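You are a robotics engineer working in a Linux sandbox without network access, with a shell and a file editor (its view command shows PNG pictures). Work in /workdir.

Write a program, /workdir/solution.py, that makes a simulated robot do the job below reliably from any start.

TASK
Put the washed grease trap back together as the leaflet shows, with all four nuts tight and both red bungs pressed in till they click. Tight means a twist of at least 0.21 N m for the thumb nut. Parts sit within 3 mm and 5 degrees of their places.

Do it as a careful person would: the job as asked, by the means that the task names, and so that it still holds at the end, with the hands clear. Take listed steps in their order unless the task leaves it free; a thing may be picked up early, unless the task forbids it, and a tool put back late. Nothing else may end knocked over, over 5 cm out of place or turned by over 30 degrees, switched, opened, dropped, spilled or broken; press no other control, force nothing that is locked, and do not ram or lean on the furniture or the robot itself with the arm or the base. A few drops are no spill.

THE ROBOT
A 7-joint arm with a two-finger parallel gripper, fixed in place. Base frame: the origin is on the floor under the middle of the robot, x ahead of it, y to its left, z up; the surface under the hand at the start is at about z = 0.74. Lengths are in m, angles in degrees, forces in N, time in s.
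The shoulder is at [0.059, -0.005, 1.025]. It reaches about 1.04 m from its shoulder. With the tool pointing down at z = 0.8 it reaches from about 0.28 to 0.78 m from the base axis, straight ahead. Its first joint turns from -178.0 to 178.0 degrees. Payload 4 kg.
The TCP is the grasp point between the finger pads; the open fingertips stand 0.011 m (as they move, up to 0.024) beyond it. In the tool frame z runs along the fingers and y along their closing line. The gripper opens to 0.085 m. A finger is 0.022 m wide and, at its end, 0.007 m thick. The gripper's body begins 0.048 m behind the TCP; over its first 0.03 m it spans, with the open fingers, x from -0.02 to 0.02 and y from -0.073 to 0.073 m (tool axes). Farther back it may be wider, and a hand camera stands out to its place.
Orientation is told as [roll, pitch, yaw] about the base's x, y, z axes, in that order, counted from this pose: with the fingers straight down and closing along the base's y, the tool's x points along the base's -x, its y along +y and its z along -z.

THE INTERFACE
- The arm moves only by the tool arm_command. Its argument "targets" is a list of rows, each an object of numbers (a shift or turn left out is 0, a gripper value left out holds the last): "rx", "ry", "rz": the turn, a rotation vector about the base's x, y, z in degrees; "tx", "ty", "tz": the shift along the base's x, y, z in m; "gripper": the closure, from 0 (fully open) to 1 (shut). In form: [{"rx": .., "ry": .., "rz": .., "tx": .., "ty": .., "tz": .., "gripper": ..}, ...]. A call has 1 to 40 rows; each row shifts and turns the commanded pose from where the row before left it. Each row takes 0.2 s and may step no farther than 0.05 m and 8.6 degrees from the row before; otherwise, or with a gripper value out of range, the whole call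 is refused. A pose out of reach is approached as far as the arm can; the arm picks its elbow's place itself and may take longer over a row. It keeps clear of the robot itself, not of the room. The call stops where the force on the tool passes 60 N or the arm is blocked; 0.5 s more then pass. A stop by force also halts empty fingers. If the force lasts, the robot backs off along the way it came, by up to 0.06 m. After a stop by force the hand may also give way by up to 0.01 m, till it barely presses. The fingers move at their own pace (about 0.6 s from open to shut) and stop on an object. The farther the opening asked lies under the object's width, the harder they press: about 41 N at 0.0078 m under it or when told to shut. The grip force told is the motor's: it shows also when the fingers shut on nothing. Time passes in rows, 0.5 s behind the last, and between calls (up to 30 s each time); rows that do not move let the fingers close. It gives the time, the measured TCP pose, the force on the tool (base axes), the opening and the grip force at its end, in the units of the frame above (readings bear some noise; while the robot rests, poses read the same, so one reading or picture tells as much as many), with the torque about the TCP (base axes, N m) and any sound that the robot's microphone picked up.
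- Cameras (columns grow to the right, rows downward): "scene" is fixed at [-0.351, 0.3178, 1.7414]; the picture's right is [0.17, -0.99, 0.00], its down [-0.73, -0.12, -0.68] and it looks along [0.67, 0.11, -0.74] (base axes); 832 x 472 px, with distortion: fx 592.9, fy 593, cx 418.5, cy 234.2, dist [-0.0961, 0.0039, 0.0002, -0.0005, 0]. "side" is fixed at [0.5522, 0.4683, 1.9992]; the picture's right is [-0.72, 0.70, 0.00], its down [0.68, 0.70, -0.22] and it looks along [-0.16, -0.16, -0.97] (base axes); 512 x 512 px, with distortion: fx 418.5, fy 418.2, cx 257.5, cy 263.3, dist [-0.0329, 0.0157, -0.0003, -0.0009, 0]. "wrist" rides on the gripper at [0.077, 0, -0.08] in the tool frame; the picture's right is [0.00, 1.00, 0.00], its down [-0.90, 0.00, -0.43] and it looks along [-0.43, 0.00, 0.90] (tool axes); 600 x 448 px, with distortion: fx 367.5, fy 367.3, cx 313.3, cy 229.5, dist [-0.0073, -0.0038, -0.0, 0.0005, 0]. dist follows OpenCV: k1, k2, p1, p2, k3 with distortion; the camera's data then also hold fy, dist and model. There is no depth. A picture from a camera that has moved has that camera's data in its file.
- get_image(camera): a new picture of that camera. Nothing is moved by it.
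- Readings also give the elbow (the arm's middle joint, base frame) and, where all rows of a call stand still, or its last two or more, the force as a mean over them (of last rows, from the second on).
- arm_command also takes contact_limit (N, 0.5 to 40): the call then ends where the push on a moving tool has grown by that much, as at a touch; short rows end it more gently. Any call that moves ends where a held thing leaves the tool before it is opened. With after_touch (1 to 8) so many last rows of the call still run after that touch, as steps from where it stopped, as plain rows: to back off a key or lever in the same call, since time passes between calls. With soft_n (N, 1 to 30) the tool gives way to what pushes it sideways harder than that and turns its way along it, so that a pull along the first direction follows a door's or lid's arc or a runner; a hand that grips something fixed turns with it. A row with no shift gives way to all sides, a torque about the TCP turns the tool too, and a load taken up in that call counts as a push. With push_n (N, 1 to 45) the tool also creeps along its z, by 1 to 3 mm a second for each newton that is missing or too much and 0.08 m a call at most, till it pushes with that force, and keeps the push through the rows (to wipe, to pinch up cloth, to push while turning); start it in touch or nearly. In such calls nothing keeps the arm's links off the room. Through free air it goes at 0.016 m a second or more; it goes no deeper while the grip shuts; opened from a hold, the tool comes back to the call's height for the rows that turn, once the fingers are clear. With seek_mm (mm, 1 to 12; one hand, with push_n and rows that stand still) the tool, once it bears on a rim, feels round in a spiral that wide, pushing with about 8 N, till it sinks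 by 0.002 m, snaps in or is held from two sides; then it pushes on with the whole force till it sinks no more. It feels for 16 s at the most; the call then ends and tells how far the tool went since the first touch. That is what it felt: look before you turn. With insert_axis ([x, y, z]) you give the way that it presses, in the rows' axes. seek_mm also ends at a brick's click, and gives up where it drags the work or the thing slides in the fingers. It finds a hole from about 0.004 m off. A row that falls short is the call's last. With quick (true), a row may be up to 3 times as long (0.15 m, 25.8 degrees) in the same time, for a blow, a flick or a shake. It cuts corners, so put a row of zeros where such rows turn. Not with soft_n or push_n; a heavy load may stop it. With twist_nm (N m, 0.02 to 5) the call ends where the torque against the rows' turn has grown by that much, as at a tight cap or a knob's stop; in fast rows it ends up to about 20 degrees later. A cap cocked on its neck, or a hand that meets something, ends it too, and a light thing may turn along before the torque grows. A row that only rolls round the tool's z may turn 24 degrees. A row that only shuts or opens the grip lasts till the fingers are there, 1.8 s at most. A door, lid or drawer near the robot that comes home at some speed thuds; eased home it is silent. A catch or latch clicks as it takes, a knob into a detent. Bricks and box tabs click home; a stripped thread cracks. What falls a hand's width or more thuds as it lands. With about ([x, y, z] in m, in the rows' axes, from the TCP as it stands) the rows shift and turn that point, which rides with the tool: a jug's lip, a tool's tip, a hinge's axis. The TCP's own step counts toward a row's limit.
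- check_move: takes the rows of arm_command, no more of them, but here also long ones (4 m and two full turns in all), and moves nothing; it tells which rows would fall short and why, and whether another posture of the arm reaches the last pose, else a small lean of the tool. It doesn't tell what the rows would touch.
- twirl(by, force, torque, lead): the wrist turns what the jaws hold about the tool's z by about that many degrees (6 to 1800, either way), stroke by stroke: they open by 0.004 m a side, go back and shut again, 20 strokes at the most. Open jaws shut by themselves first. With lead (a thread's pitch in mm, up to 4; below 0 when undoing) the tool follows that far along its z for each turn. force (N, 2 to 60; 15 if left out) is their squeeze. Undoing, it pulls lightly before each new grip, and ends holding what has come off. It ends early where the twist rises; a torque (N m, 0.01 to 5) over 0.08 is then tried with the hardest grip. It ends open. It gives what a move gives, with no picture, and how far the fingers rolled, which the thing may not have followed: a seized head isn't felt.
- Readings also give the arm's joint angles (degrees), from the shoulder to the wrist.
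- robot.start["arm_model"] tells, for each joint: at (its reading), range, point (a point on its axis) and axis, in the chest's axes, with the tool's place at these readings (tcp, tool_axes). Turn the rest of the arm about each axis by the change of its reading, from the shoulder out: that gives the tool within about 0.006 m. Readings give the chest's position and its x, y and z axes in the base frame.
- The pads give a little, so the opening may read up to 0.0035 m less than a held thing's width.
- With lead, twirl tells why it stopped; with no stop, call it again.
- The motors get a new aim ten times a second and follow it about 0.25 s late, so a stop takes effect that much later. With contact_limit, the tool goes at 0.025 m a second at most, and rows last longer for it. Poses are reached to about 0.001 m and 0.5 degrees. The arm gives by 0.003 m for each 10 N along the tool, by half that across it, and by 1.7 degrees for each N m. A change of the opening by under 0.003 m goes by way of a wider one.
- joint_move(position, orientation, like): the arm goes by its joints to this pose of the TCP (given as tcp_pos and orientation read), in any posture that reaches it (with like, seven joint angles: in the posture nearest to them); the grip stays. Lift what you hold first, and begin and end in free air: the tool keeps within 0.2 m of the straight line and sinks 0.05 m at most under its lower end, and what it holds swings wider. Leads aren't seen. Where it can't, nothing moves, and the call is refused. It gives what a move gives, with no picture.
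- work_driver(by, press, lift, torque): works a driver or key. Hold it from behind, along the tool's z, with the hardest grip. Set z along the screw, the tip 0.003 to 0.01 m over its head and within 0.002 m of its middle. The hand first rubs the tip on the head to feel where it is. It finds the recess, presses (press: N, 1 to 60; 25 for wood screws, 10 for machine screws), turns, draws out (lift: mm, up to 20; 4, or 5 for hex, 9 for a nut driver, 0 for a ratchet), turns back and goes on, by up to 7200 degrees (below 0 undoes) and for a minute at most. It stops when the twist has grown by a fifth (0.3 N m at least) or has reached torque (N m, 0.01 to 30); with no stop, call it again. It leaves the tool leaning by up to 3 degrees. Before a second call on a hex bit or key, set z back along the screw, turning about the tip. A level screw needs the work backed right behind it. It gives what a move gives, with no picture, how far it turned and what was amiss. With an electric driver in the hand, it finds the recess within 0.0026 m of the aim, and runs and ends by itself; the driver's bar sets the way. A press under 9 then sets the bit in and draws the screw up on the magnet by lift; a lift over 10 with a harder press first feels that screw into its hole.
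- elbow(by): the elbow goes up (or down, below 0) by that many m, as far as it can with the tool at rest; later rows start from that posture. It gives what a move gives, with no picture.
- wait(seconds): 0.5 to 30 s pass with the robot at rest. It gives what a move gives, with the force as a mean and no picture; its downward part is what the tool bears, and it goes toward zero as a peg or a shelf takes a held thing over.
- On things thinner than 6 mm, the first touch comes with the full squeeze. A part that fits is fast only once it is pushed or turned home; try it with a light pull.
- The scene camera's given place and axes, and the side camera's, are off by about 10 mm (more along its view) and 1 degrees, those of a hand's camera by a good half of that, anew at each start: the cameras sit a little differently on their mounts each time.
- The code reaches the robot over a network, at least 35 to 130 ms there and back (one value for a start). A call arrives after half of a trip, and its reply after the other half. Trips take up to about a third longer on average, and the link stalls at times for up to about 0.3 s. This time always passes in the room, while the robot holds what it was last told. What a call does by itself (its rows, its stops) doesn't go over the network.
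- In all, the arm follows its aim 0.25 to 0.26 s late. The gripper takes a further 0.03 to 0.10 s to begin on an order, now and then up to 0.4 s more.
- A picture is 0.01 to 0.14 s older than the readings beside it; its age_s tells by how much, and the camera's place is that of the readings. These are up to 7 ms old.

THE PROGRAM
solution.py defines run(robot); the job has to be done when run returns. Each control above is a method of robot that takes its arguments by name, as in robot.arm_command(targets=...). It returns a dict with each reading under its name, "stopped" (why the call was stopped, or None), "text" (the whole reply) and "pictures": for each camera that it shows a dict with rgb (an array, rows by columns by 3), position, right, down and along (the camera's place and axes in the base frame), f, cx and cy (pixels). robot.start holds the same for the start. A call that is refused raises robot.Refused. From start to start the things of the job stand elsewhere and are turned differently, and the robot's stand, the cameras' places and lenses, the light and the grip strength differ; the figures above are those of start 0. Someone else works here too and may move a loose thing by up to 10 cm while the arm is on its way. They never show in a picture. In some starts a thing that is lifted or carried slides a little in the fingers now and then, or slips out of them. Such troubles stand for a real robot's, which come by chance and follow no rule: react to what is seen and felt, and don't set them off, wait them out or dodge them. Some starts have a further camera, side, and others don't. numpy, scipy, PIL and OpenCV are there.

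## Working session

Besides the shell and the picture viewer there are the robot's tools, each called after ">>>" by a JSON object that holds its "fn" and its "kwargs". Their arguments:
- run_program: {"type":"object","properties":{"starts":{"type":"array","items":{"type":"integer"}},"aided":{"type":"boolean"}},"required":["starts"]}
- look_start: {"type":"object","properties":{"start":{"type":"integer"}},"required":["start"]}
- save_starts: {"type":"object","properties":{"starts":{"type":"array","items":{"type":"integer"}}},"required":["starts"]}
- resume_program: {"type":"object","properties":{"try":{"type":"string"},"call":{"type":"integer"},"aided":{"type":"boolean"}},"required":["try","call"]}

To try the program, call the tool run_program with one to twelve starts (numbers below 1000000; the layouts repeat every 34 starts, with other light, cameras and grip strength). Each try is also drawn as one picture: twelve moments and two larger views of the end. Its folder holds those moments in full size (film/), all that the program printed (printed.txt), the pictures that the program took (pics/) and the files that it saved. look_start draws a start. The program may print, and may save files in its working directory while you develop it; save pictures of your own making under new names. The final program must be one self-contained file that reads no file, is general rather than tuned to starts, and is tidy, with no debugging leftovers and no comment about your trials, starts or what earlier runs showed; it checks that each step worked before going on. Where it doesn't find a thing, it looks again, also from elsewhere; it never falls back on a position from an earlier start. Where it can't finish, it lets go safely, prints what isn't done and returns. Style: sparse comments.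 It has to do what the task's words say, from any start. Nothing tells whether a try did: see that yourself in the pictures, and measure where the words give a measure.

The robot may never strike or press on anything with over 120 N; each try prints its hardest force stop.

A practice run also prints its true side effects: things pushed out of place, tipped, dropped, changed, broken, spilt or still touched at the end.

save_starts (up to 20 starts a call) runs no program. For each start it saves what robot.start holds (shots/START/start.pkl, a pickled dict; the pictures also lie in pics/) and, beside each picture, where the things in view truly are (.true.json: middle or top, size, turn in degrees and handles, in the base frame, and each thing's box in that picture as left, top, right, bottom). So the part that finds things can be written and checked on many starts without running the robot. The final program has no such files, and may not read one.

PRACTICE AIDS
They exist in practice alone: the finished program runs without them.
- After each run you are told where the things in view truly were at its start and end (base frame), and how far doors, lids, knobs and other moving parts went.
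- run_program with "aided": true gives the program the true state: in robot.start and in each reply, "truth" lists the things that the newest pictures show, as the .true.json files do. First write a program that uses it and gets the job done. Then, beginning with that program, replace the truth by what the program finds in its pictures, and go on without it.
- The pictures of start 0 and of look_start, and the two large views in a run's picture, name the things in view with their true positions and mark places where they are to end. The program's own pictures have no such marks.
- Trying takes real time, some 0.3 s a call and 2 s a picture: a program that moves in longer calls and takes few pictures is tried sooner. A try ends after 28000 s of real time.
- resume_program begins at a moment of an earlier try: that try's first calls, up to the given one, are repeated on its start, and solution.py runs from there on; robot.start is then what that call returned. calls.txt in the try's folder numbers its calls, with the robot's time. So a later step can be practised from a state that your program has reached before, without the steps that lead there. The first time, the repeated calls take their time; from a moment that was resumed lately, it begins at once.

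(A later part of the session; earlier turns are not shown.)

```bash
cd /workdir && cat src/c_vision.py
```

```text
# ---------------------------------------------------------------- the hand's outline (tool axes)

def tip_length(gap):
    return np.interp(gap, [0.0, 0.017, 0.030, 0.042, 0.064, 0.085], [0.024, 0.024, 0.0235, 0.0223, 0.018, 0.011])


def finger_outline(gap):
    """Cross-sections of one finger from tip to knuckle: half width, inner y, outer y and z."""
    half, tip = gap / 2, tip_length(gap)
    return [(0.011, half, half + 0.0075, tip), (0.011, half, half + 0.009, tip - 0.012),
            (0.014, half, half + 0.015, tip - 0.02), (0.014, half, half + 0.02, tip - 0.037),
            (0.02, half, half + 0.032, tip - 0.047), (0.02, 0.01, 0.07, -0.062)]


# ---------------------------------------------------------------- pictures

CUBE = grid(*[(-1, 1)] * 3)


def ramp(value, none, full):
    return np.clip((value - none) / (full - none), 0, 1)


def colour_match(name, rgb):
    hue, vivid, bright = cv2.cvtColor(rgb[None].astype(np.float32), cv2.COLOR_RGB2HSV)[0].T

    def tint(middle, width, least):
        return ramp(np.abs(wrap(hue - middle)), width + 8, width) * ramp(vivid, least / 2, least)

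    plain, glare = ramp(vivid, 0.32, 0.2), 0.8 * ramp(bright, 235, 250) * (hue > 40) * (hue < 300)
    return {"red": tint(0, 12, 0.24), "orange": tint(26, 9, 0.5),
            "brass": np.max([tint(48, 16, 0.2), tint(65, 35, 0.5), glare], axis=0),
            "yellow": tint(52, 14, 0.5), "blue": tint(210, 22, 0.4), "black": ramp(bright, 90, 60),
            "dark": ramp(bright, 170, 130) * plain, "pale": ramp(bright, 70, 110) * plain, "grey": plain,
            "green": tint(125, 35, 0.2), "slate": ramp(bright, 235, 205) * plain}[name]


class Camera:
    """How the hand camera differs from its data sheet."""

    def __init__(self):
        self.offset = np.eye(4)
        self.white = np.ones(3)

    def balance(self, views):
        rgb = np.vstack([view.rgb[::8, ::8].reshape(-1, 3) for view in views])
        rgb = rgb[(rgb.min(1) > 0.65 * rgb.max(1)) & (rgb.min(1) > 80) & (rgb.max(1) < 225)]
        self.white = np.median(rgb / rgb.mean(1, keepdims=True), axis=0)


class View:
    def __init__(self, picture, camera, tool, gap):
        self.lens = np.array([[picture["f"], 0, picture["cx"]],
                              [0, picture.get("fy", picture["f"]), picture["cy"]], [0, 0, 1]])
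        rgb = np.asarray(picture["rgb"], np.float32)
        self.size = rgb.shape[1::-1]
        maps = cv2.initUndistortRectifyMap(self.lens, np.asarray(picture.get("dist", np.zeros(5)), float), None,
                                           self.lens, self.size, cv2.CV_32FC1)
        rgb = cv2.remap(rgb, *maps, cv2.INTER_CUBIC, borderMode=cv2.BORDER_REPLICATE)
        self.rgb = cv2.GaussianBlur(rgb, (0, 0), 0.6).clip(0, 255)
        self.given = shift(picture["position"])
        axes = np.c_[picture["right"], picture["down"], picture["along"]]
        self.given[:3, :3] = Rotation.from_matrix(axes).as_matrix()
        self.camera, self.tool, self.gap = camera, tool, gap
        self.mask_fingers()

    @property
    def pose(self):
        return self.given @ self.camera.offset

    def pixels(self, points):
        rays = apply(inverse(self.pose), points) @ self.lens.T
        return rays[..., :2] / np.maximum(rays[..., 2:], 1e-3)

    def mask_fingers(self, margin=4):
        free = np.pad(np.ones((self.size[1] - 2, self.size[0] - 2), np.uint8), 1)
        sections = [grid((-x, x), (inner, outer), [z]) for x, inner, outer, z in finger_outline(self.gap)]
        for side, pair in itertools.product((-1, 1), zip(sections, sections[1:])):
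            corners = self.pixels(apply(self.tool, np.vstack(pair) * (1, side, 1)))
            cv2.fillConvexPoly(free, cv2.convexHull(corners.round().astype(np.int32)), 0)
        self.free = cv2.erode(free, np.ones((2 * margin + 1,) * 2))

    def shows(self, points, things):
        seen = sample(self.free, self.pixels(points)[None], cv2.INTER_NEAREST)[0] > 0
        for thing in things:
            if seen.any() and len(thing.shape.solids):
                seen[seen] = ~thing.hides(points[seen], self.pose[:3, 3])
        return seen

    def unhidden(self, things, height):
        """The part of the picture in which the things do not hide the level at a height."""
        free, back = self.free.copy(), inverse(self.pose)
        for thing in things:
            for solid in thing.shape.solids[thing.spans()[1] > height + MM]:
                corners = np.maximum(apply(thing.pose, solid[:3] + CUBE * solid[3:6]), (-9, -9, height))
                if apply(back, corners)[:, 2].min() > 0.02:
                    cv2.fillConvexPoly(free, cv2.convexHull(self.pixels(corners).round().astype(np.int32)), 0)
        return free

    def outline(self, thing):
        """Edge points and tangents of a thing as seen from here, and which of them face the camera."""
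        edges, axes = thing.shape.edges, thing.pose[:3, :3]
        sight = unit(apply(inverse(thing.pose), self.pose[:3, 3]) - edges[:, :3])
        points = edges[:, :3] + edges[:, 12:] * unit(np.cross(edges[:, 3:6], sight))
        facing = np.maximum((edges[:, 6:9] * sight).sum(1), (edges[:, 9:12] * sight).sum(1)) >= 0
        return apply(thing.pose, points), edges[:, 3:6] @ axes.T, facing

    def visible_edges(self, thing, others):
        points, _, facing = self.outline(thing)
        return facing & self.shows(points, [thing, *others])

    def skin_colours(self, thing, others):
        skin = thing.shape.skin
        points = apply(thing.pose, skin[:, :3])
        facing = (skin[:, 3:] @ thing.pose[:3, :3].T * unit(self.pose[:3, 3] - points)).sum(1) > 0.2
        rgb = sample(self.rgb, self.pixels(points)[None])[0] / self.camera.white
        return rgb[facing & self.shows(points, [thing, *others])]

    def edges(self):
        """For each of twelve directions, the pixels that lie on an edge running about that way."""
        dx, dy, xx, yy, xy = gradients(np.log(self.rgb + 60))
        edges = cv2.Canny(np.int16(dx * 100), np.int16(dy * 100), 40, 90, L2gradient=True) * self.free > 0
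        normal = np.degrees(np.arctan2(2 * xy, xx - yy)) / 2
        return np.array([edges & (np.abs(wrap(normal + 90 - angle, 180)) < 20) for angle in range(0, 180, 15)])

    def edge_distances(self):
        return np.array([cv2.distanceTransform(np.uint8(~layer), cv2.DIST_L2, 3) for layer in self.edges])

    def misses(self, thing, others, shifts):
        """For each shift of a thing, how far its visible outline is from like edges, in metres."""
        chosen = self.visible_edges(thing, others)
        points, tangents, _ = (column[chosen] for column in self.outline(thing))
        pixels, moves = self.pixels(points), self.pixels(thing.middle + shifts) - self.pixels(thing.middle)
        layers = np.round(heading((self.pixels(points + tangents * 1e-4) - pixels).T) / 15).astype(int) % 12
        columns, rows = np.clip(pixels[:, None] + moves + 0.5, 0, np.subtract(self.size, 1)).astype(int).T
        return self.edge_distances[layers, rows, columns] * norm(self.pose[:3, 3] - thing.middle) / self.lens[0, 0]

    def flatten(self, image, plane, size):
        """The image as it would lie on a plane whose pose is scaled to one unit per pixel."""
        homography = self.lens @ (inverse(self.pose) @ plane)[:3, [0, 1, 3]]
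        return cv2.warpPerspective(image, homography, size, flags=cv2.INTER_LINEAR | cv2.WARP_INVERSE_MAP)


def widened(image, width):
    return cv2.dilate(image, np.ones((width, width)))


def gradients(image):
    """The slopes of a colour image, and their products summed over the colours."""
    dx, dy = cv2.Scharr(image, -1, 1, 0), cv2.Scharr(image, -1, 0, 1)
    return dx, dy, *(cv2.transform(a * b, np.ones((1, 3))) for a, b in ((dx, dx), (dy, dy), (dx, dy)))


def sample(image, pixels, method=cv2.INTER_LINEAR):
    return cv2.remap(image, np.clip(pixels, -9, 9999).astype(np.float32), None, method)


# ---------------------------------------------------------------- fitting shapes to edges

class Match:
    """The edges that pictures show across a thing's outline, and how the outline moves with pose and camera."""

    def __init__(self, sights, reach):
        parts = [self.across(*sight, reach) for sight in sights]
        self.offsets, self.strengths, self.by_pose, self.by_camera, self.slack = map(np.concatenate, zip(*parts))

    @staticmethod
    def across(thing, view, chosen, reach):
        points, tangents, _ = view.outline(thing)
        points, tangents, camera = points[chosen], tangents[chosen], view.pose
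        pixels = view.pixels(points)
        along = unit(view.pixels(points + tangents * 1e-4) - pixels)
        normal = along[:, ::-1] * (-1, 1)
        steps = np.arange(-reach - 1, reach + 1.1, 0.5)
        path = pixels[:, None] + normal[:, None] * steps[:, None]
        left, middle, right = (sample(view.rgb, path + along[:, None] * d, cv2.INTER_CUBIC) for d in (-1.2, 0, 1.2))
        mean = (left + middle + right) / 3
        slope = norm(mean[:, 2:] - mean[:, :-2])
        before, here, after = slope[:, :-2], slope[:, 1:-1], slope[:, 2:]
        peak = (here > before) & (here >= after) & (here > norm(right - left)[:, 2:-2] * 0.8)
        peak &= sample(view.free, path[:, 2:-2], cv2.INTER_NEAREST) > 0
        offsets = steps[2:-2] + peak * 0.25 * (before - after) / np.minimum(before - 2 * here + after, -1e-6)
        strengths = peak * here ** 2 / (here ** 2 + (3 + 0.025 * mean[:, 2:-2].mean(2)) ** 2)

        local = apply(inverse(camera), points)
        scale = view.lens[0, 0] / local[:, 2:]
        pull = scale * np.c_[normal, -(normal * local[:, :2]).sum(1) / local[:, 2]]
        world = pull @ camera[:3, :3].T
        by_pose = np.c_[world, np.radians(np.cross(points, world))]
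        by_camera = -np.c_[pull, np.radians(np.cross(local, pull))]
        return offsets, strengths, by_pose, by_camera, np.maximum(0.7, scale * 0.4 * MM)

    def likeness(self, moved, blur):
        misses = self.offsets - moved[:, None]
        return self.strengths * np.exp(-0.5 * (misses / np.maximum(blur, self.slack)) ** 2)

    def solve(self, slopes, prior, blurs):
        """The step, in units of the prior's spread, that lays the outline on the edges."""
        step = np.zeros(len(prior))
        for blur in blurs:
            likeness = self.likeness(slopes @ step, blur)
            total = likeness.sum(1) + 1e-9
            weights = 0.3 * total / (total + 0.15) / np.maximum(blur, self.slack[:, 0]) ** 2
            targets = (likeness * self.offsets).sum(1) / total
            step = np.linalg.solve((slopes.T * weights) @ slopes + np.eye(len(step)),
                                   slopes.T @ (weights * targets) - prior)
        return step

    def support(self):
        return self.likeness(np.zeros(len(self.offsets)), 1.0).max(1).sum() / (len(self.offsets) + 5)


def freedom(point, shifts, turns=(0, 0, 0), axes=np.eye(3)):
    """Likely motions of a thing (mm along and degrees about axes through a point), as twists in columns."""
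    moves = [np.r_[axis * size * MM, 0, 0, 0] for axis, size in zip(axes.T, shifts) if size]
    moves += [np.r_[np.cross(point, np.radians(axis * size)), axis * size] for axis, size in zip(axes.T, turns) if size]
    return np.array(moves).T


def twisted(pose, twist):
    place = pose[:3, 3]
    return shift(twist[:3] + np.cross(np.radians(twist[3:]), place)) @ swing(place, twist[3:]) @ pose


def sights_of(thing, views, others):
    sights = [(thing, view, view.visible_edges(thing, others)) for view in views]
    return [sight for sight in sights if sight[2].sum() >= 8]


def fit(thing, views, moves, others=(), reaches=(5, 3)):
    """Returns a copy of the thing moved onto the edges in the views, and the share of its outline that they show."""
    thing = Thing(thing.shape, thing.pose)
    sights = sights_of(thing, views, others)
    if not sights:
        return thing, 0.0
    gone = np.zeros(moves.shape[1])
    for reach in reaches:
        match = Match(sights, reach)
        step = match.solve(match.by_pose @ moves, gone, reach * np.array([0.5, 0.4, 0.3, 0.3, 0.2, 0.2]))
        thing.pose = twisted(thing.pose, moves @ step)
        gone += step
    return thing, Match(sights, 3).support()


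def support(thing, views, others=()):
    sights = sights_of(thing, views, others)
    return Match(sights, 3).support() if sights else 0.0


def traced(thing, view):
    """A shape made of those edges of the thing that the view shows, just where it shows them."""
    shape = Shape("trace")
    for sight in sights_of(thing, [view], ()):
        points, tangents, _ = (column[sight[2]] for column in view.outline(thing))
        match = Match([sight], 3)
        likeness, pull = match.likeness(np.zeros(len(points)), 1.5), match.by_pose[:, :3]
        offsets = np.take_along_axis(match.offsets, likeness.argmax(1)[:, None], 1)
        points = apply(inverse(thing.pose), points + pull * offsets / norm(pull)[:, None] ** 2)
        clear = likeness.max(1) > 0.4
        shape.add_edges(points[clear] / MM, tangents[clear] @ thing.pose[:3, :3], 0 * Z, 0 * Z)
    return shape


def colour_share(thing, views, others=(), unseen=0.0):
    if thing.shape.colour is None:
        return 1.0
    rgb = np.vstack([view.skin_colours(thing, others) for view in views])
    return colour_match(thing.shape.colour, rgb).mean() if len(rgb) else unseen


def calibrate(tank, views):
    """Fits the tank's pose and the camera's seat on the hand to the tank's and the open fingertips' edges."""
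    camera, blend = views[0].camera, copy.copy(views[0])
    blend.rgb, blend.free = np.mean([view.rgb for view in views], axis=0), np.ones_like(blend.free)
    tips = (Thing(FINGERTIPS, blend.tool), blend, np.full(len(FINGERTIPS.edges), True))
    tank = Thing(tank.shape, tank.pose)
    moves = freedom(tank.place, (10, 10, 0.3), (0, 0, 3))
    spread = np.array([5 * MM, 5 * MM, 7 * MM, 0.7, 0.7, 0.7])
    gone = np.zeros(10)
    for reach in (24, 16, 10, 6, 6, 4, 3, 3):
        sights = sights_of(tank, views, ())
        if not sights:
            return tank, 0.0
        match = Match(sights + [tips] * (reach < 10), reach)
        match.by_pose[sum(sight[2].sum() for sight in sights):] = 0
        slopes = np.c_[match.by_pose @ moves, match.by_camera * spread]
        step = match.solve(slopes, gone, reach * np.array([0.5, 0.5, 0.4, 0.4, 0.3, 0.3, 0.25, 0.2]))
        tank.pose = twisted(tank.pose, moves @ step[:4])
        camera.offset = camera.offset @ shift((step[4:] * spread)[:3]) @ turn((step[4:] * spread)[3:])
        gone += step
    return tank, support(tank, views)


# ---------------------------------------------------------------- searching for shapes

class Sweep:
    """Searches a patch of the table for outlines that all views agree on at one height."""

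    def __init__(self, views, patch, half, cell=1.5 * MM, coarse=1, screens=()):
        self.views, self.cell, self.coarse, self.screens, self.fields = views, cell, coarse, screens, {}
        self.corner = patch @ shift((-half[0], -half[1], 0))
        self.size = tuple(int(2 * h / cell / coarse) * coarse for h in half)

    def plane(self, height):
        return self.corner @ shift(Z * height) @ np.diag([self.cell, self.cell, 1, 1])

    def strays(self, shape, height):
        """Spots where the views show edges on a shape's colour that no screen accounts for, each with its weight."""
        plane, total, count = self.plane(height), 0.0, 0.7
        width = int(shape.extent / self.cell / 2) * 2 + 3
        for view in self.views:
            free = view.unhidden(self.screens, plane[2, 3])
            tint = colour_match(shape.colour, view.rgb.reshape(-1, 3) / view.camera.white).reshape(free.shape)
            fresh = cv2.erode(free, np.ones((9, 9))) * widened(np.uint8(tint > 0.6), 3)
            layers = [view.flatten(widened(layer * fresh, 3), plane, self.size) for layer in view.edges[::2]]
            share = np.mean([widened(layer, width) for layer in layers], axis=0)
            total, count = total + share, count + np.maximum(share, view.flatten(free, plane, self.size))
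        weight = cv2.blur(total / count, (width, width))
        return [(apply(plane, (column, row, 0)), weight[row, column]) for row, column in peaks(weight, 2 * width + 1)]

    def field(self, height):
        """Edge directions as doubled angles, so that both polarities add up and clutter cancels."""
        key = round(height / MM)
        if key not in self.fields:
            plane = self.plane(height)
            total, count = np.zeros((*self.size[::-1], 2), np.float32), np.float32(0.7)
            for view in self.views:
                flat = view.flatten(np.log(view.rgb + 60), plane, self.size)
                free = view.flatten(view.unhidden(self.screens, plane[2, 3]), plane, self.size)
                _, _, xx, yy, xy = gradients(flat)
                weight = free / (xx + yy + 1.0)
                total += cv2.merge([(xx - yy) * weight, 2 * xy * weight])
                count = count + free
            field = total / count[..., None]
            if self.coarse > 1:
                field = cv2.GaussianBlur(field, (0, 0), 0.8 * self.coarse)[::self.coarse, ::self.coarse]
            self.fields[key] = cv2.split(field)
        return self.fields[key]

    def response(self, level, points, tangents, radius):
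        spots, cells = points + radius * (1 + 1j), np.arange(2 * radius + 1)
        columns, rows = (ramp(np.abs(cells - values[:, None]), 1, 0) for values in (spots.real, spots.imag))
        kernel = (rows.T * -tangents ** 2) @ columns
        return sum(cv2.filter2D(layer, -1, part.astype(np.float32), borderType=cv2.BORDER_CONSTANT)
                   for layer, part in zip(self.field(level), (kernel.real, kernel.imag)))

    def best(self, shape, lift, count, yaws=None):
        """The likeliest poses of a shape that stands so high over the patch, at any of the yaws."""
        edges, cell, period = shape.edges, self.cell * self.coarse, shape.period
        edges = edges[(np.abs(edges[:, 2] - shape.level) < 3 * MM) & (np.abs(edges[:, 5]) < 0.3)]
        points, tangents = edges[:, :2] @ (1, 1j) / cell, edges[:, 3:5] @ (1, 1j)
        radius = int(np.abs(points).max()) + 2
        if yaws is None:
            yaws = np.arange(0, period, period / 2 / radius) if period else [0]
        top, top_yaw = -1, 0
        for yaw in yaws:
            spin = np.exp(1j * np.radians(yaw))
            score = self.response(shape.level + lift, points * spin, tangents * spin, radius) / len(points)
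            top, top_yaw = np.maximum(top, score), np.where(score > top, yaw, top_yaw)
        return [self.corner @ stand(column * cell, row * cell, lift, top_yaw[row, column])
                for row, column in peaks(top, 7)[:count]]

    def find(self, shape, lifts, others, count=1, yaws=None):
        poses = [pose for lift in lifts for pose in self.best(shape, lift, 5 + 2 * count, yaws)]
        return sift(shape, poses, self.views, others)[:count]


def peaks(score, apart):
    rows, columns = np.nonzero((score >= widened(score, apart)) & (score > 0.05))
    return np.c_[rows, columns][np.argsort(-score[rows, columns])]


def sift(shape, poses, views, others, weight=lambda thing: 1.0):
    """The distinct things that rough poses settle on, each with the trust it earns, the best first."""
    found, kept = [], []
    for thing in (Thing(shape, pose) for pose in poses):
        vacant = all(other.distance(thing.middle) > 0 for other in others if other.shape not in (TANK, *TRAYS))
        if (vacant or shape in TRAYS) and colour_share(thing, views, others) > 0.25:
            for reaches in ((10, 6, 4), (5, 3)) if 5 < slant(thing.pose) < 175 and not shape.period else [(5, 3)]:
                thing, _ = fit(thing, views, leeway(thing), others, reaches)
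            found.append((thing, trust(thing, views, others) * weight(thing)))
    for thing, score in sorted(found, key=second, reverse=True):
        if all(norm(thing.middle - other.middle) > 0.016 for other, _ in kept):
            kept.append((thing, score))
    return kept


def tumbles(shape, views, spot, others):
    """The likeliest poses of a round part that lies anyhow near a spot."""
    step, found = shape.extent / 16 + 0.8 * MM, []
    shifts = grid(*[np.arange(-8, 9) * step] * 2, (0, 4 * MM))
    for angle in range(0, 181, 15):
        for yaw in np.linspace(0, 360, int(24 * np.sin(np.radians(angle))) + 1, endpoint=False):
            thing = Thing(shape, stand(*spot, yaw) @ resting(shape, angle))
            near = ramp(np.hstack([view.misses(thing, others, shifts) for view in views]), 1.5 * step, 0)
            scores = near.sum(1) / (near.shape[1] + 20)
            found.append((scores.max(), shift(shifts[scores.argmax()]) @ thing.pose))
    return [pose for _, pose in sorted(found[1:-1], key=first)[-12:] + [found[0], found[-1]]]


def leeway(thing, size=1.0):
    rock = {LID: (2, 2), ORANGE: (0, 2), BLUE: (0, 2), BLACK: (0, 2)}.get(thing.shape, (0, 0))
    pivot, turns = (thing.middle, (8, 8, 8)) if 5 < slant(thing.pose) < 175 else (thing.place, (*rock, 2))
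    turns = np.multiply(turns, (1, 1, bool(thing.shape.period)))
    return size * np.array([*freedom(pivot, (3, 3, 2)).T, *freedom(pivot, (), turns, thing.pose[:3, :3]).T]).T


def trust(thing, views, others=()):
    return support(thing, views, others) * (0.4 + 0.6 * colour_share(thing, views, others))
```

```bash
cd /workdir && export OMP_NUM_THREADS=1 OPENBLAS_NUM_THREADS=1 && python3 tools/build.py && python3 tools/lint.py; wc -l solution.py src/*.py; cat tools/lint.py; cat tools/build.py
```

```text
shadow hy .Shape.frame
shadow hy .Shape.block
shadow hy .tray_shape
undefined self .Scene.top
unused def run
unused run
lines 2309 long [1086, 1097, 1320, 1487, 2004, 2014, 2041, 2045, 2190]
  2309 solution.py
    97 src/a_core.py
   345 src/b_shapes.py
   413 src/c_vision.py
   242 src/d_arm.py
   442 src/e_scene.py
   510 src/f_hand.py
   298 src/g_job.py
    63 src/z_debug.py
  4719 total
import ast,sys,builtins,re,collections
sys.path.insert(0,'/workdir/tools')
import build
t=build.text(False);tree=ast.parse(t)
import symtable
top=symtable.symtable(t,'s','exec');G={s.get_name() for s in top.get_symbols() if s.is_assigned() or s.is_imported() or s.is_namespace()}
def walk(tb,path):
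    for s in tb.get_symbols():
        n=s.get_name()
        if s.is_global() and s.is_referenced() and n not in G and not hasattr(builtins,n): print('undefined',n,path)
        if tb.get_type()=='function' and s.is_local() and n in G and not n.startswith('_'): print('shadow',n,path)
        pass
    for c in tb.get_children(): walk(c,path+'.'+c.get_name())
walk(top,'')
W=collections.Counter(re.findall(r'\w+',t))
for n in ast.walk(tree):
    if isinstance(n,(ast.FunctionDef,ast.ClassDef)) and W[n.name]<2: print('unused def',n.name)
    if isinstance(n,ast.Attribute) and isinstance(n.ctx,ast.Store) and W[n.attr]<2: print('unused attr',n.attr)
for g in G:
    if W[g]<2: print('unused',g)
print('lines',t.count('\n'),'long',[i+1 for i,l in enumerate(t.splitlines()) if len(l)>120])
import glob,sys
def text(debug=False):
    t=''.join(open(f).read() for f in sorted(glob.glob('/workdir/src/[a-y]_*.py')))
    if debug: return t+'\n\n'+open('/workdir/src/z_debug.py').read()
    return ''.join(l for l in t.splitlines(True) if '#DBG' not in l).rstrip()+'\n'
if __name__=='__main__':
    open(sys.argv[2] if len(sys.argv)>2 else '/workdir/solution.py','w').write(text(len(sys.argv)>1 and sys.argv[1]=='debug'))
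```

```bash
cd /workdir && awk 'length>120 {print FILENAME":"FNR": "length": "$0}' src/[a-g]_*.py | grep -v '#DBG' 
```

```text
src/d_arm.py:232: 121:             self.note(self.call("joint_move", position=home.tolist(), orientation=[0, 0, float(wrap(self.facing + 180))],
src/e_scene.py:3: 122: PARTS = {LID: 1, BASKET: 1, ORANGE: 1, BLUE: 1, BLACK: 1, BELL: 1, CARTRIDGE: 1, STANDPIPE: 1, BUNG: 2, NUT: 4, COLLAR: 4}
src/e_scene.py:229: 124:         benches = [fit(bench, views, freedom(bench.place, (10, 10, 0), Z), [self.tank], (10, 5, 3)) for bench, _ in benches]
src/e_scene.py:405: 123:             if len(views) >= needed and score > 0.4 and norm(seen.place - thing.place) < 2.8 * MM and slant(seen.pose) < 4:
src/f_hand.py:491: 126:         low = np.min([other.distance(cells, TABLE + 6 * MM) for other in others], axis=0) - max(0.016, thing.shape.extent / 2)
src/f_hand.py:501: 123:                 spots.append(Thing(BENCH, stand(*cells[index, :2], scene.floor_under(cells[index]), heading(away[index]))))
src/g_job.py:18: 125:         return [raised(swing(self.place, -Z * angle * t) @ self.arm.aim, -sink * t) for t in np.arange(1, count + 1) / count]
src/g_job.py:22: 122:         clear = np.isfinite(self.arm.strain(poses)) & (clearance(poses, hand_balls(0.036), self.hand.scene.things()) > MM)
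src/g_job.py:173: 121:         """Presses straight down on the bung with the shut fingers, in its middle and then all round, until it clicks."""
```

```bash
cd /workdir && sed -n 222,242p src/d_arm.py; echo ------; sed -n 1,12p src/e_scene.py; echo -----; sed -n 220,236p src/e_scene.py; echo -----; sed -n 395,412p src/e_scene.py; echo ----; sed -n 480,510p src/f_hand.py; echo ----; grep -n -A8 "def top" src/e_scene.py
```

```text
            self.note(self.call("elbow", by=0.3))
            self.trim(0.5)
        if abs(self.reading["joint angles"][2]) > 80 or self.reading["joint angles"][5] < -20:
            self.unwind()

    def unwind(self):
        """Brings the arm by its joints into a plain posture high over the table."""
        self.follow([self.drawn_in(raised(self.aim, max(0.0, 1.15 - self.aim[2, 3])))])
        if self.pose[2, 3] > (1.05 if len(self.load) else 1.0):
            home = apply(stand(*self.shoulder[:2], 1.15, self.facing), X * 0.42)
            self.note(self.call("joint_move", position=home.tolist(), orientation=[0, 0, float(wrap(self.facing + 180))],
                                like=[float(self.facing), 10, 0, 80, 0, 90, 0]))
            log("NOTE unwound", self.reading["joint angles"])  #DBG
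            self.aim = self.pose

    def look(self):
        view = View(self.call("get_image", camera="wrist")["pictures"]["wrist"], self.camera, self.pose, self.gap)
        keep(self, view)  #DBG
        return view


------
# ---------------------------------------------------------------- what stands where

PARTS = {LID: 1, BASKET: 1, ORANGE: 1, BLUE: 1, BLACK: 1, BELL: 1, CARTRIDGE: 1, STANDPIPE: 1, BUNG: 2, NUT: 4, COLLAR: 4}
SIGHT = unit(np.array([-0.33, 0, 0.94]))
FAIR, SURE = 0.52, 0.62
REVERSIBLE = (STANDPIPE, COLLAR)


class Scene:
    def __init__(self, arm):
        self.arm = arm
        self.bench = self.tank = self.last_view = None
-----
            self.bench, self.tank = benches[0][0], self.find_tank(sweep)
            self.fixtures = [self.bench]
            views += self.circle_tank()
            for view in views:
                view.mask_fingers(25)
            if self.gauge(views):
                break
        else:
            raise Failed("the tank could not be measured")
        benches = [fit(bench, views, freedom(bench.place, (10, 10, 0), Z), [self.tank], (10, 5, 3)) for bench, _ in benches]
        self.bench.pose = max(benches, key=second)[0].pose
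        log("bench", [score for _, score in benches], self.bench.place, heading(self.bench.pose[:, 0]))  #DBG
        self.arm.facing = heading(self.bench.pose[:, 0])
        self.fixtures += self.find_leaflet(views)
        self.take_stock(views)
        self.find_trays(views)

-----
        score = support(seen, views[-1:], others) * (0.4 + 0.6 * colour_share(seen, views, others, 0.8))
        log("refine", thing.shape.name, (seen.place - thing.place) / MM, slant(seen.pose), score, seen)  #DBG
        return seen if score > (0.4 if len(views) == 1 and slant(seen.pose) < 20 else 0.3) else None

    def confirm(self, thing, views, needed=1):
        """Whether a part sits at its pose, as judged from at least so many views."""
        for _ in range(4):
            seen, score = fit(thing, views, leeway(thing, 0.4), self.things())
            score *= 0.4 + 0.6 * colour_share(seen, views, self.things(), 0.8)
            log("CHECK", thing.shape.name, (seen.place - thing.place) / MM, slant(seen.pose), score, seen)  #DBG
            if len(views) >= needed and score > 0.4 and norm(seen.place - thing.place) < 2.8 * MM and slant(seen.pose) < 4:
                return True
            self.explore(apply(thing.pose, thing.shape.edges[::4, :3]), views, 0.2 + thing.shape.extent)
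        return False

    def move_tank(self, change):
        for thing in (self.tank, *self.mounted):
            thing.pose = change @ thing.pose
----
            self.lower(target, Seat(self.shape, self.origin, 0, 0, 0, [14]), 6 * MM)
        except Slipped:
            pass
        except Failed:
            self.arm.least_gap = -1.0
            self.arm.feel(raised(self.arm.aim, TABLE - self.held().bottom), 3)

    def free_spots(self, thing):
        """Clear spots on the table or the small tray where a part can be stood, each facing away from the robot."""
        scene, others = self.scene, self.scene.things(thing)
        cells = apply(scene.bench.pose, grid(np.arange(0.08, 0.5, 0.02), np.arange(-0.5, 0.51, 0.02), [0.01]))
        low = np.min([other.distance(cells, TABLE + 6 * MM) for other in others], axis=0) - max(0.016, thing.shape.extent / 2)
        high = np.min([other.distance(cells + Z * 0.06, TABLE + 0.03) for other in others], axis=0)
        away = cells - self.arm.shoulder
        cost = np.abs(norm(away[:, :2]) - 0.48) - 2 * np.minimum(high, 0.14) - 4 * np.minimum(low, 0.03)
        for tray in scene.trays():
            if tray.shape is not TRAYS[-1]:
                low[tray.distance(cells - Z * 8 * MM) < 0] = 0
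        spots = []
        for index in np.argsort(cost):
            if low[index] > 0.01 and len(spots) < 3 and all(norm(cells[index] - spot.place) > 0.1 for spot in spots):
                spots.append(Thing(BENCH, stand(*cells[index, :2], scene.floor_under(cells[index]), heading(away[index]))))
        return spots


def turning_room(cost, index):
    """Degrees that the hand can turn clockwise from one of evenly spaced yaws."""
    clear = np.roll(cost, -index - 1)[::-1] < 25
    return (np.argmin(np.r_[clear, False]) - 1) * 360 / len(cost)


----
25:    def top(self):
26-        return next((thing for thing in self.mounted if thing.shape is LID), self.tank)
27-
28-    def look(self):
29-        self.last_view = self.arm.look()
30-        return self.last_view
31-
32-    # ------------------------------------------------------------ getting about
33-
```

```bash
cd /workdir && cat src/g_job.py
```

```text
# ---------------------------------------------------------------- the thumb nuts

PITCH = 1.25 * MM
SNUG, TIGHT, UTMOST = 0.18, 0.21, 0.44
WEAK_GRIP = 22
FREE_RUN = 1800


class NutDriver:
    """Runs one nut down its stud in strokes about the stud's axis, leaning where the arm is short."""

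    def __init__(self, hand, seat):
        self.hand, self.arm, self.seat = hand, hand.arm, seat
        self.place = self.stance = self.grip_force = None

    def turned(self, angle, sink=0.0, step=8.2):
        count = int(abs(angle) / step) + 1
        return [raised(swing(self.place, -Z * angle * t) @ self.arm.aim, -sink * t) for t in np.arange(1, count + 1) / count]

    def room(self):
        poses = np.array([swing(self.place, -Z * angle) @ self.arm.aim for angle in range(10, 271, 10)])
        clear = np.isfinite(self.arm.strain(poses)) & (clearance(poses, hand_balls(0.036), self.hand.scene.things()) > MM)
        return 10 * int(np.argmin(np.r_[clear, False]))

    def start(self, target):
        """Turns the held nut onto the stud until it withstands a light pull."""
        arm, hand = self.arm, self.hand
        for nudge in nudges_for(self.seat)[:7]:
            trial = nudge @ target
            if self.place is not None:
                hand.back_off(0.012)
                hand.check_grip()
                hand.scene.travel(hand.tool_for(trial, 0.02))
            arm.settle(hand.tool_for(trial, 10 * MM))
            if not arm.feel(hand.tool_for(trial, 2 * MM), 3):
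                raise Failed("it missed the stud")
            self.place = hand.held().place
            angle = min(self.room(), 150)
            log("nut touch", (self.place - trial[:3, 3]) / MM, angle, hand.held())  #DBG
            arm.follow([raised(arm.aim, -1.7 * MM)], rest=1)
            arm.follow(self.turned(angle, PITCH * angle / 360), rest=1, twist_nm=0.25)
            self.place, height = hand.held().place, arm.pose[2, 3]
            arm.follow([raised(arm.aim, height + 2.5 * MM - arm.aim[2, 3])], rest=2)
            log("pull", arm.force, (arm.pose[2, 3] - height) / MM, hand.held())  #DBG
            if arm.pose[2, 3] < height + MM:
                arm.follow([raised(arm.aim, -2.5 * MM)])
                return
        raise Failed("it does not take the thread")

    def centre(self):
        nut, scene = Thing(NUT, shift(self.place)), self.hand.scene
        seen, score = fit(nut, [scene.look()], freedom(self.place, (2, 2, 0)), (), (8, 4, 3))
        log("centre", (seen.place - self.place) / MM, score, seen)  #DBG
        if score > 0.45:
            self.place = seen.place

    def best_stance(self):
        """The grasp, about the nut's foot, from which the longest stroke can be made."""
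        options = []
        for tilt in TILTS:
            poses, cost = self.hand.placing_costs(self.seat, HOLDS[NUT].grasp(tilt, MM))
            options.append((cost.min() + 0.15 * abs(tilt), shift(-self.seat.pose[:3, 3]) @ poses[cost.argmin()]))
        return min(options, key=first)[1]

    def stroke(self, angle, squeeze, twist, step=8.2):
        """Grips, turns, opens and goes back; returns whether the twist was reached, and the angle turned."""
        arm, width = self.arm, HOLDS[NUT].width
        arm.set_gap(width - squeeze)
        if abs(arm.gap - width) > 2 * MM:
            raise Failed("it came off the stud")
        self.grip_force = arm.reading["grip_force"]
        begin, left = arm.aim, max(0.0, self.place[2] - self.seat.pose[2, 3])
        stop = arm.follow(self.turned(angle, min(left, PITCH * angle / 360), step), twist_nm=twist)
        if stop:
            angle = (10 - turn_between(begin, arm.pose)[2]) % 360 - 10
        log("stroke", twist, angle, bool(stop), arm.force, arm.gap / MM, left / MM, Thing(NUT, shift(self.place)))  #DBG
        self.place = self.place - Z * min(left, PITCH * angle / 360)
        astray = norm(arm.force[:2]) > 4
        arm.set_gap(0.038)
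        arm.follow([*self.turned(-angle)[:-1], shift(self.place) @ self.stance], rest=2)
        if astray:
            self.centre()
            arm.settle(shift(self.place) @ self.stance)
        return "torque" in (stop or ""), angle

    def tighten(self, length):
        """Tries the twist asked, then goes on to a safe twist or as far as the pads hold; true if it withstood."""
        left, withstood = 1440 if self.grip_force < WEAK_GRIP else 720, False
        while left > 0:
            resisted, _ = self.stroke(length, SQUEEZE, UTMOST if withstood else TIGHT + 0.01, 6.1)
            left -= 360 * withstood if resisted else length
            withstood |= resisted
        return withstood

    def run_down(self, place):
        """Spins the nut down with a light grip, then pulls it tight; returns the twist that it has withstood."""
        self.place, self.stance = place, self.best_stance()
        self.hand.back_off(0.025)
        self.hand.scene.travel(raised(shift(self.place) @ self.stance, 0.025), 0.038)
        self.centre()
        self.arm.settle(shift(self.place) @ self.stance)
        length, total, resisted, twist = max(30, self.room() // 30 * 30), 0, False, 0.0
        while total < 1.7 * FREE_RUN:
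            firm = resisted or total + length / 2 > FREE_RUN
            resisted, angle = self.stroke(length, *((SQUEEZE, SNUG) if firm else (3.5 * MM, 0.14)))
            total += max(angle, 30)
            if firm and resisted:
                if self.tighten(length):
                    log("NOTE tight", self.grip_force, total)  #DBG
                    return TIGHT
                total, twist = total + 400, SNUG
        return twist


# ---------------------------------------------------------------- the job

PATIENCE = 4000
PRESS = 40


def leaflet_steps(tank):
    over_rim = RIM - 7
    steps = [Seat(STANDPIPE, tank, SOCKETS["standpipe"], 0, 7, [over_rim, 18]),
             Seat(CARTRIDGE, tank, SOCKETS["cartridge"], 0, 7, [over_rim, 18]),
             Seat(BELL, tank, SOCKETS["standpipe"], 0, 39, [RIM - 39, 34])]
    steps += [Seat(shape, tank, SLOTS[shape.colour], 0, 7, [over_rim, 93]) for shape in (ORANGE, BLUE, BLACK)]
    steps += [Seat(BASKET, tank, -89.5, 0, 7, [over_rim]), Seat(LID, tank, 0, 0, RIM, [20])]
    steps += [Seat(COLLAR, tank, x, y, RIM + 3, [17], STUD) for x, y in STUDS]
    steps += [Seat(NUT, tank, x, y, RIM + 12, [8], COLLAR) for x, y in STUDS[[0, 3, 1, 2]]]
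    return steps + [Seat(BUNG, tank, x, 0, RIM + 1.4, [7], PORT) for x in PORTS]


class Job:
    def __init__(self, robot):
        self.arm = Arm(robot)
        self.scene = Scene(self.arm)
        self.hand = Hand(self.scene)
        self.steps, self.slack_nuts, self.tank_eased = [], 0, False

    def fetch(self, seat):
        """Gets a part for the seat into the hand, first moving it into the open or upright where that is needed."""
        scene, hand, drags = self.scene, self.hand, 0
        for _ in range(10):
            if self.arm.reading["t"] > PATIENCE:
                raise Failed("it is taking too long")
            if not scene.parts(seat.shape) and not scene.search(seat.shape, scene.table_cells(), 6):
                raise Failed("it is nowhere to be seen")
            plan = hand.plan(scene.parts(seat.shape), seat, drags)
            thing = plan.thing
            if not thing:
                if self.tank_eased or not any(map(hand.make_room, scene.parts(seat.shape))):
                    raise Failed("the hand cannot get at it")
                self.tank_eased = True
                continue
            describe(plan, seat)  #DBG
            if plan.drag is not None:
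                hand.drag(plan.grasp, plan.drag)
                drags += 1
            elif hand.pick(plan):
                if plan.seat is seat:
                    return
                thing, hand.dropped = hand.set_down(plan.seat), None
                hand.back_off(0.06)
            else:
                hand.misses.append(plan.pose @ plan.grasp)
            scene.find_again(thing)
        raise Failed("it could not be picked up")

    def clicked(self):
        return "snap" in self.arm.heard or "click" in self.arm.heard

    def press_bung(self, seat):
        """Presses straight down on the bung with the shut fingers, in its middle and then all round, until it clicks."""
        arm, hand = self.arm, self.hand
        head = apply(seat.pose, Z * BUNG.height)
        for offset in (0 * X, *apply(turn(Z * heading(arm.shoulder - head)), circle(3) * 8 * MM)):
            pose = None if self.clicked() else hand.fingertip_pose(head + offset, self.scene.things())
            if pose is None:
                continue
            hand.back_off(0.04)
            self.scene.travel(raised(pose, 0.025), 0.0)
            arm.settle(raised(pose, 0.01))
            arm.feel(raised(pose, -5 * MM), 3)
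            touch = arm.aim
            for _ in range(14):
                if self.clicked() or arm.force[2] > PRESS:
                    break
                arm.follow([shift(arm.force * (1, 1, 0) / SIDE_STIFFNESS - Z * 3.5 * MM) @ arm.aim], rest=1)
            log("pressed", arm.heard, (arm.pose[:3, 3] - pose[:3, 3]) / MM, arm.force)  #DBG
            arm.follow([raised(touch, 5 * MM)])
        return self.clicked()

    def insert(self, seat):
        """Puts the held part onto its seat."""
        hand = self.hand
        target = hand.bring(seat)
        self.arm.heard = ""
        if seat.shape is NUT:
            NutDriver(hand, seat).start(target)
            return
        near = 6 * MM if seat.shape is BUNG else HOME
        target = hand.lower(target, seat, near)
        log("seated", hand.height_over(target) / MM, self.arm.force, hand.held())  #DBG
        if hand.height_over(target) > near and hand.rises(target).max() > seat.gates[-1] - 4 * MM:
            raise Failed("it does not go in")

    def fit_part(self, seat):
        """Fetches a part, seats it, lets it go and makes it fast; true if it was felt to be home."""
        fast = False
        try:
            self.fetch(seat)
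            self.insert(seat)
        except Stuck:
            if norm(seat.miss(self.hand.origin)[:2]) > 5 * MM:
                raise
            fast = True
        part = self.hand.release()
        if seat.shape is NUT:
            twist = NutDriver(self.hand, seat).run_down(part.place)
            self.slack_nuts += twist == SNUG
            return twist > 0
        if seat.shape is BUNG:
            return self.press_bung(seat) or fast
        return abs(seat.miss(part)[2]) < HOME

    def attempt(self, seat):
        """One go at fitting a part; returns what went wrong, or None."""
        scene, hand = self.scene, self.hand
        hand.dropped = None
        try:
            felt, fault = self.fit_part(seat), "it is not home"
        except Failed as failure:
            log("NOTE fault", str(failure), hand.shape and hand.held())  #DBG
            felt, fault = False, str(failure)
            if hand.shape and not isinstance(failure, Slipped):
                hand.put_back()
            if hand.shape:
                hand.release()
        if not hand.dropped:
            return fault
        hand.back_off(max(0.07, min(seat.hover, 0.97 - self.arm.pose[2, 3])))
        if norm(seat.miss(hand.dropped)[:2]) < 0.02:
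            views = [scene.look()]
            if seat.shape is not LID:
                scene.track_tank(views, [Thing(seat.shape, seat.pose)])
            thing = Thing(seat.shape, seat.pose)
            if (felt or seat.shape not in (NUT, BUNG)) and scene.confirm(thing, views, 1 if felt else 2):
                scene.mounted.append(thing)
                return None
            log("NOT CONFIRMED")  #DBG
        scene.find_again(hand.dropped, seat.perches)
        for thing in scene.loose:
            if felt and thing.shape is seat.shape and norm(seat.miss(thing)) < 3 * MM and slant(thing.pose) < 4:
                scene.loose.remove(thing)
                scene.mounted.append(thing)
                return None
        return fault

    def mount(self, seat):
        log("=====", seat.shape.name)  #DBG
        idle = 0
        for _ in range(6):
            fault = self.attempt(seat)
            if not fault:
                return
            if not self.hand.dropped:
                idle += 1
                if idle > 1:
                    break
                for thing in self.scene.parts(seat.shape)[:1]:
                    self.scene.find_again(thing)
        raise Failed(f"{seat.shape.name}: {fault}")

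    def assemble(self):
        self.scene.survey()
        self.steps = leaflet_steps(self.scene.tank)
        while self.steps:
            snapshot(self)  #DBG
            self.mount(self.steps[0])
            self.steps.pop(0)

    def withdraw(self):
        arm = self.arm
        with contextlib.suppress(Failed):
            self.scene.travel(arm.drawn_in(raised(arm.aim, max(0.0, TABLE + 0.3 - arm.aim[2, 3]))))


def run(robot):
    job = Job(robot)
    try:
        job.assemble()
        print("The grease trap is back together.")
        if job.slack_nuts:
            print(f"Not proven tight: {job.slack_nuts} of the nuts, on which the pads slipped under {TIGHT} N m.")
    except Failed as failure:
        left = [seat.shape.name for seat in job.steps] or ["all parts"]
        print(f"Not done ({failure}). Still to fit: {', '.join(left)}.")
    job.withdraw()
```

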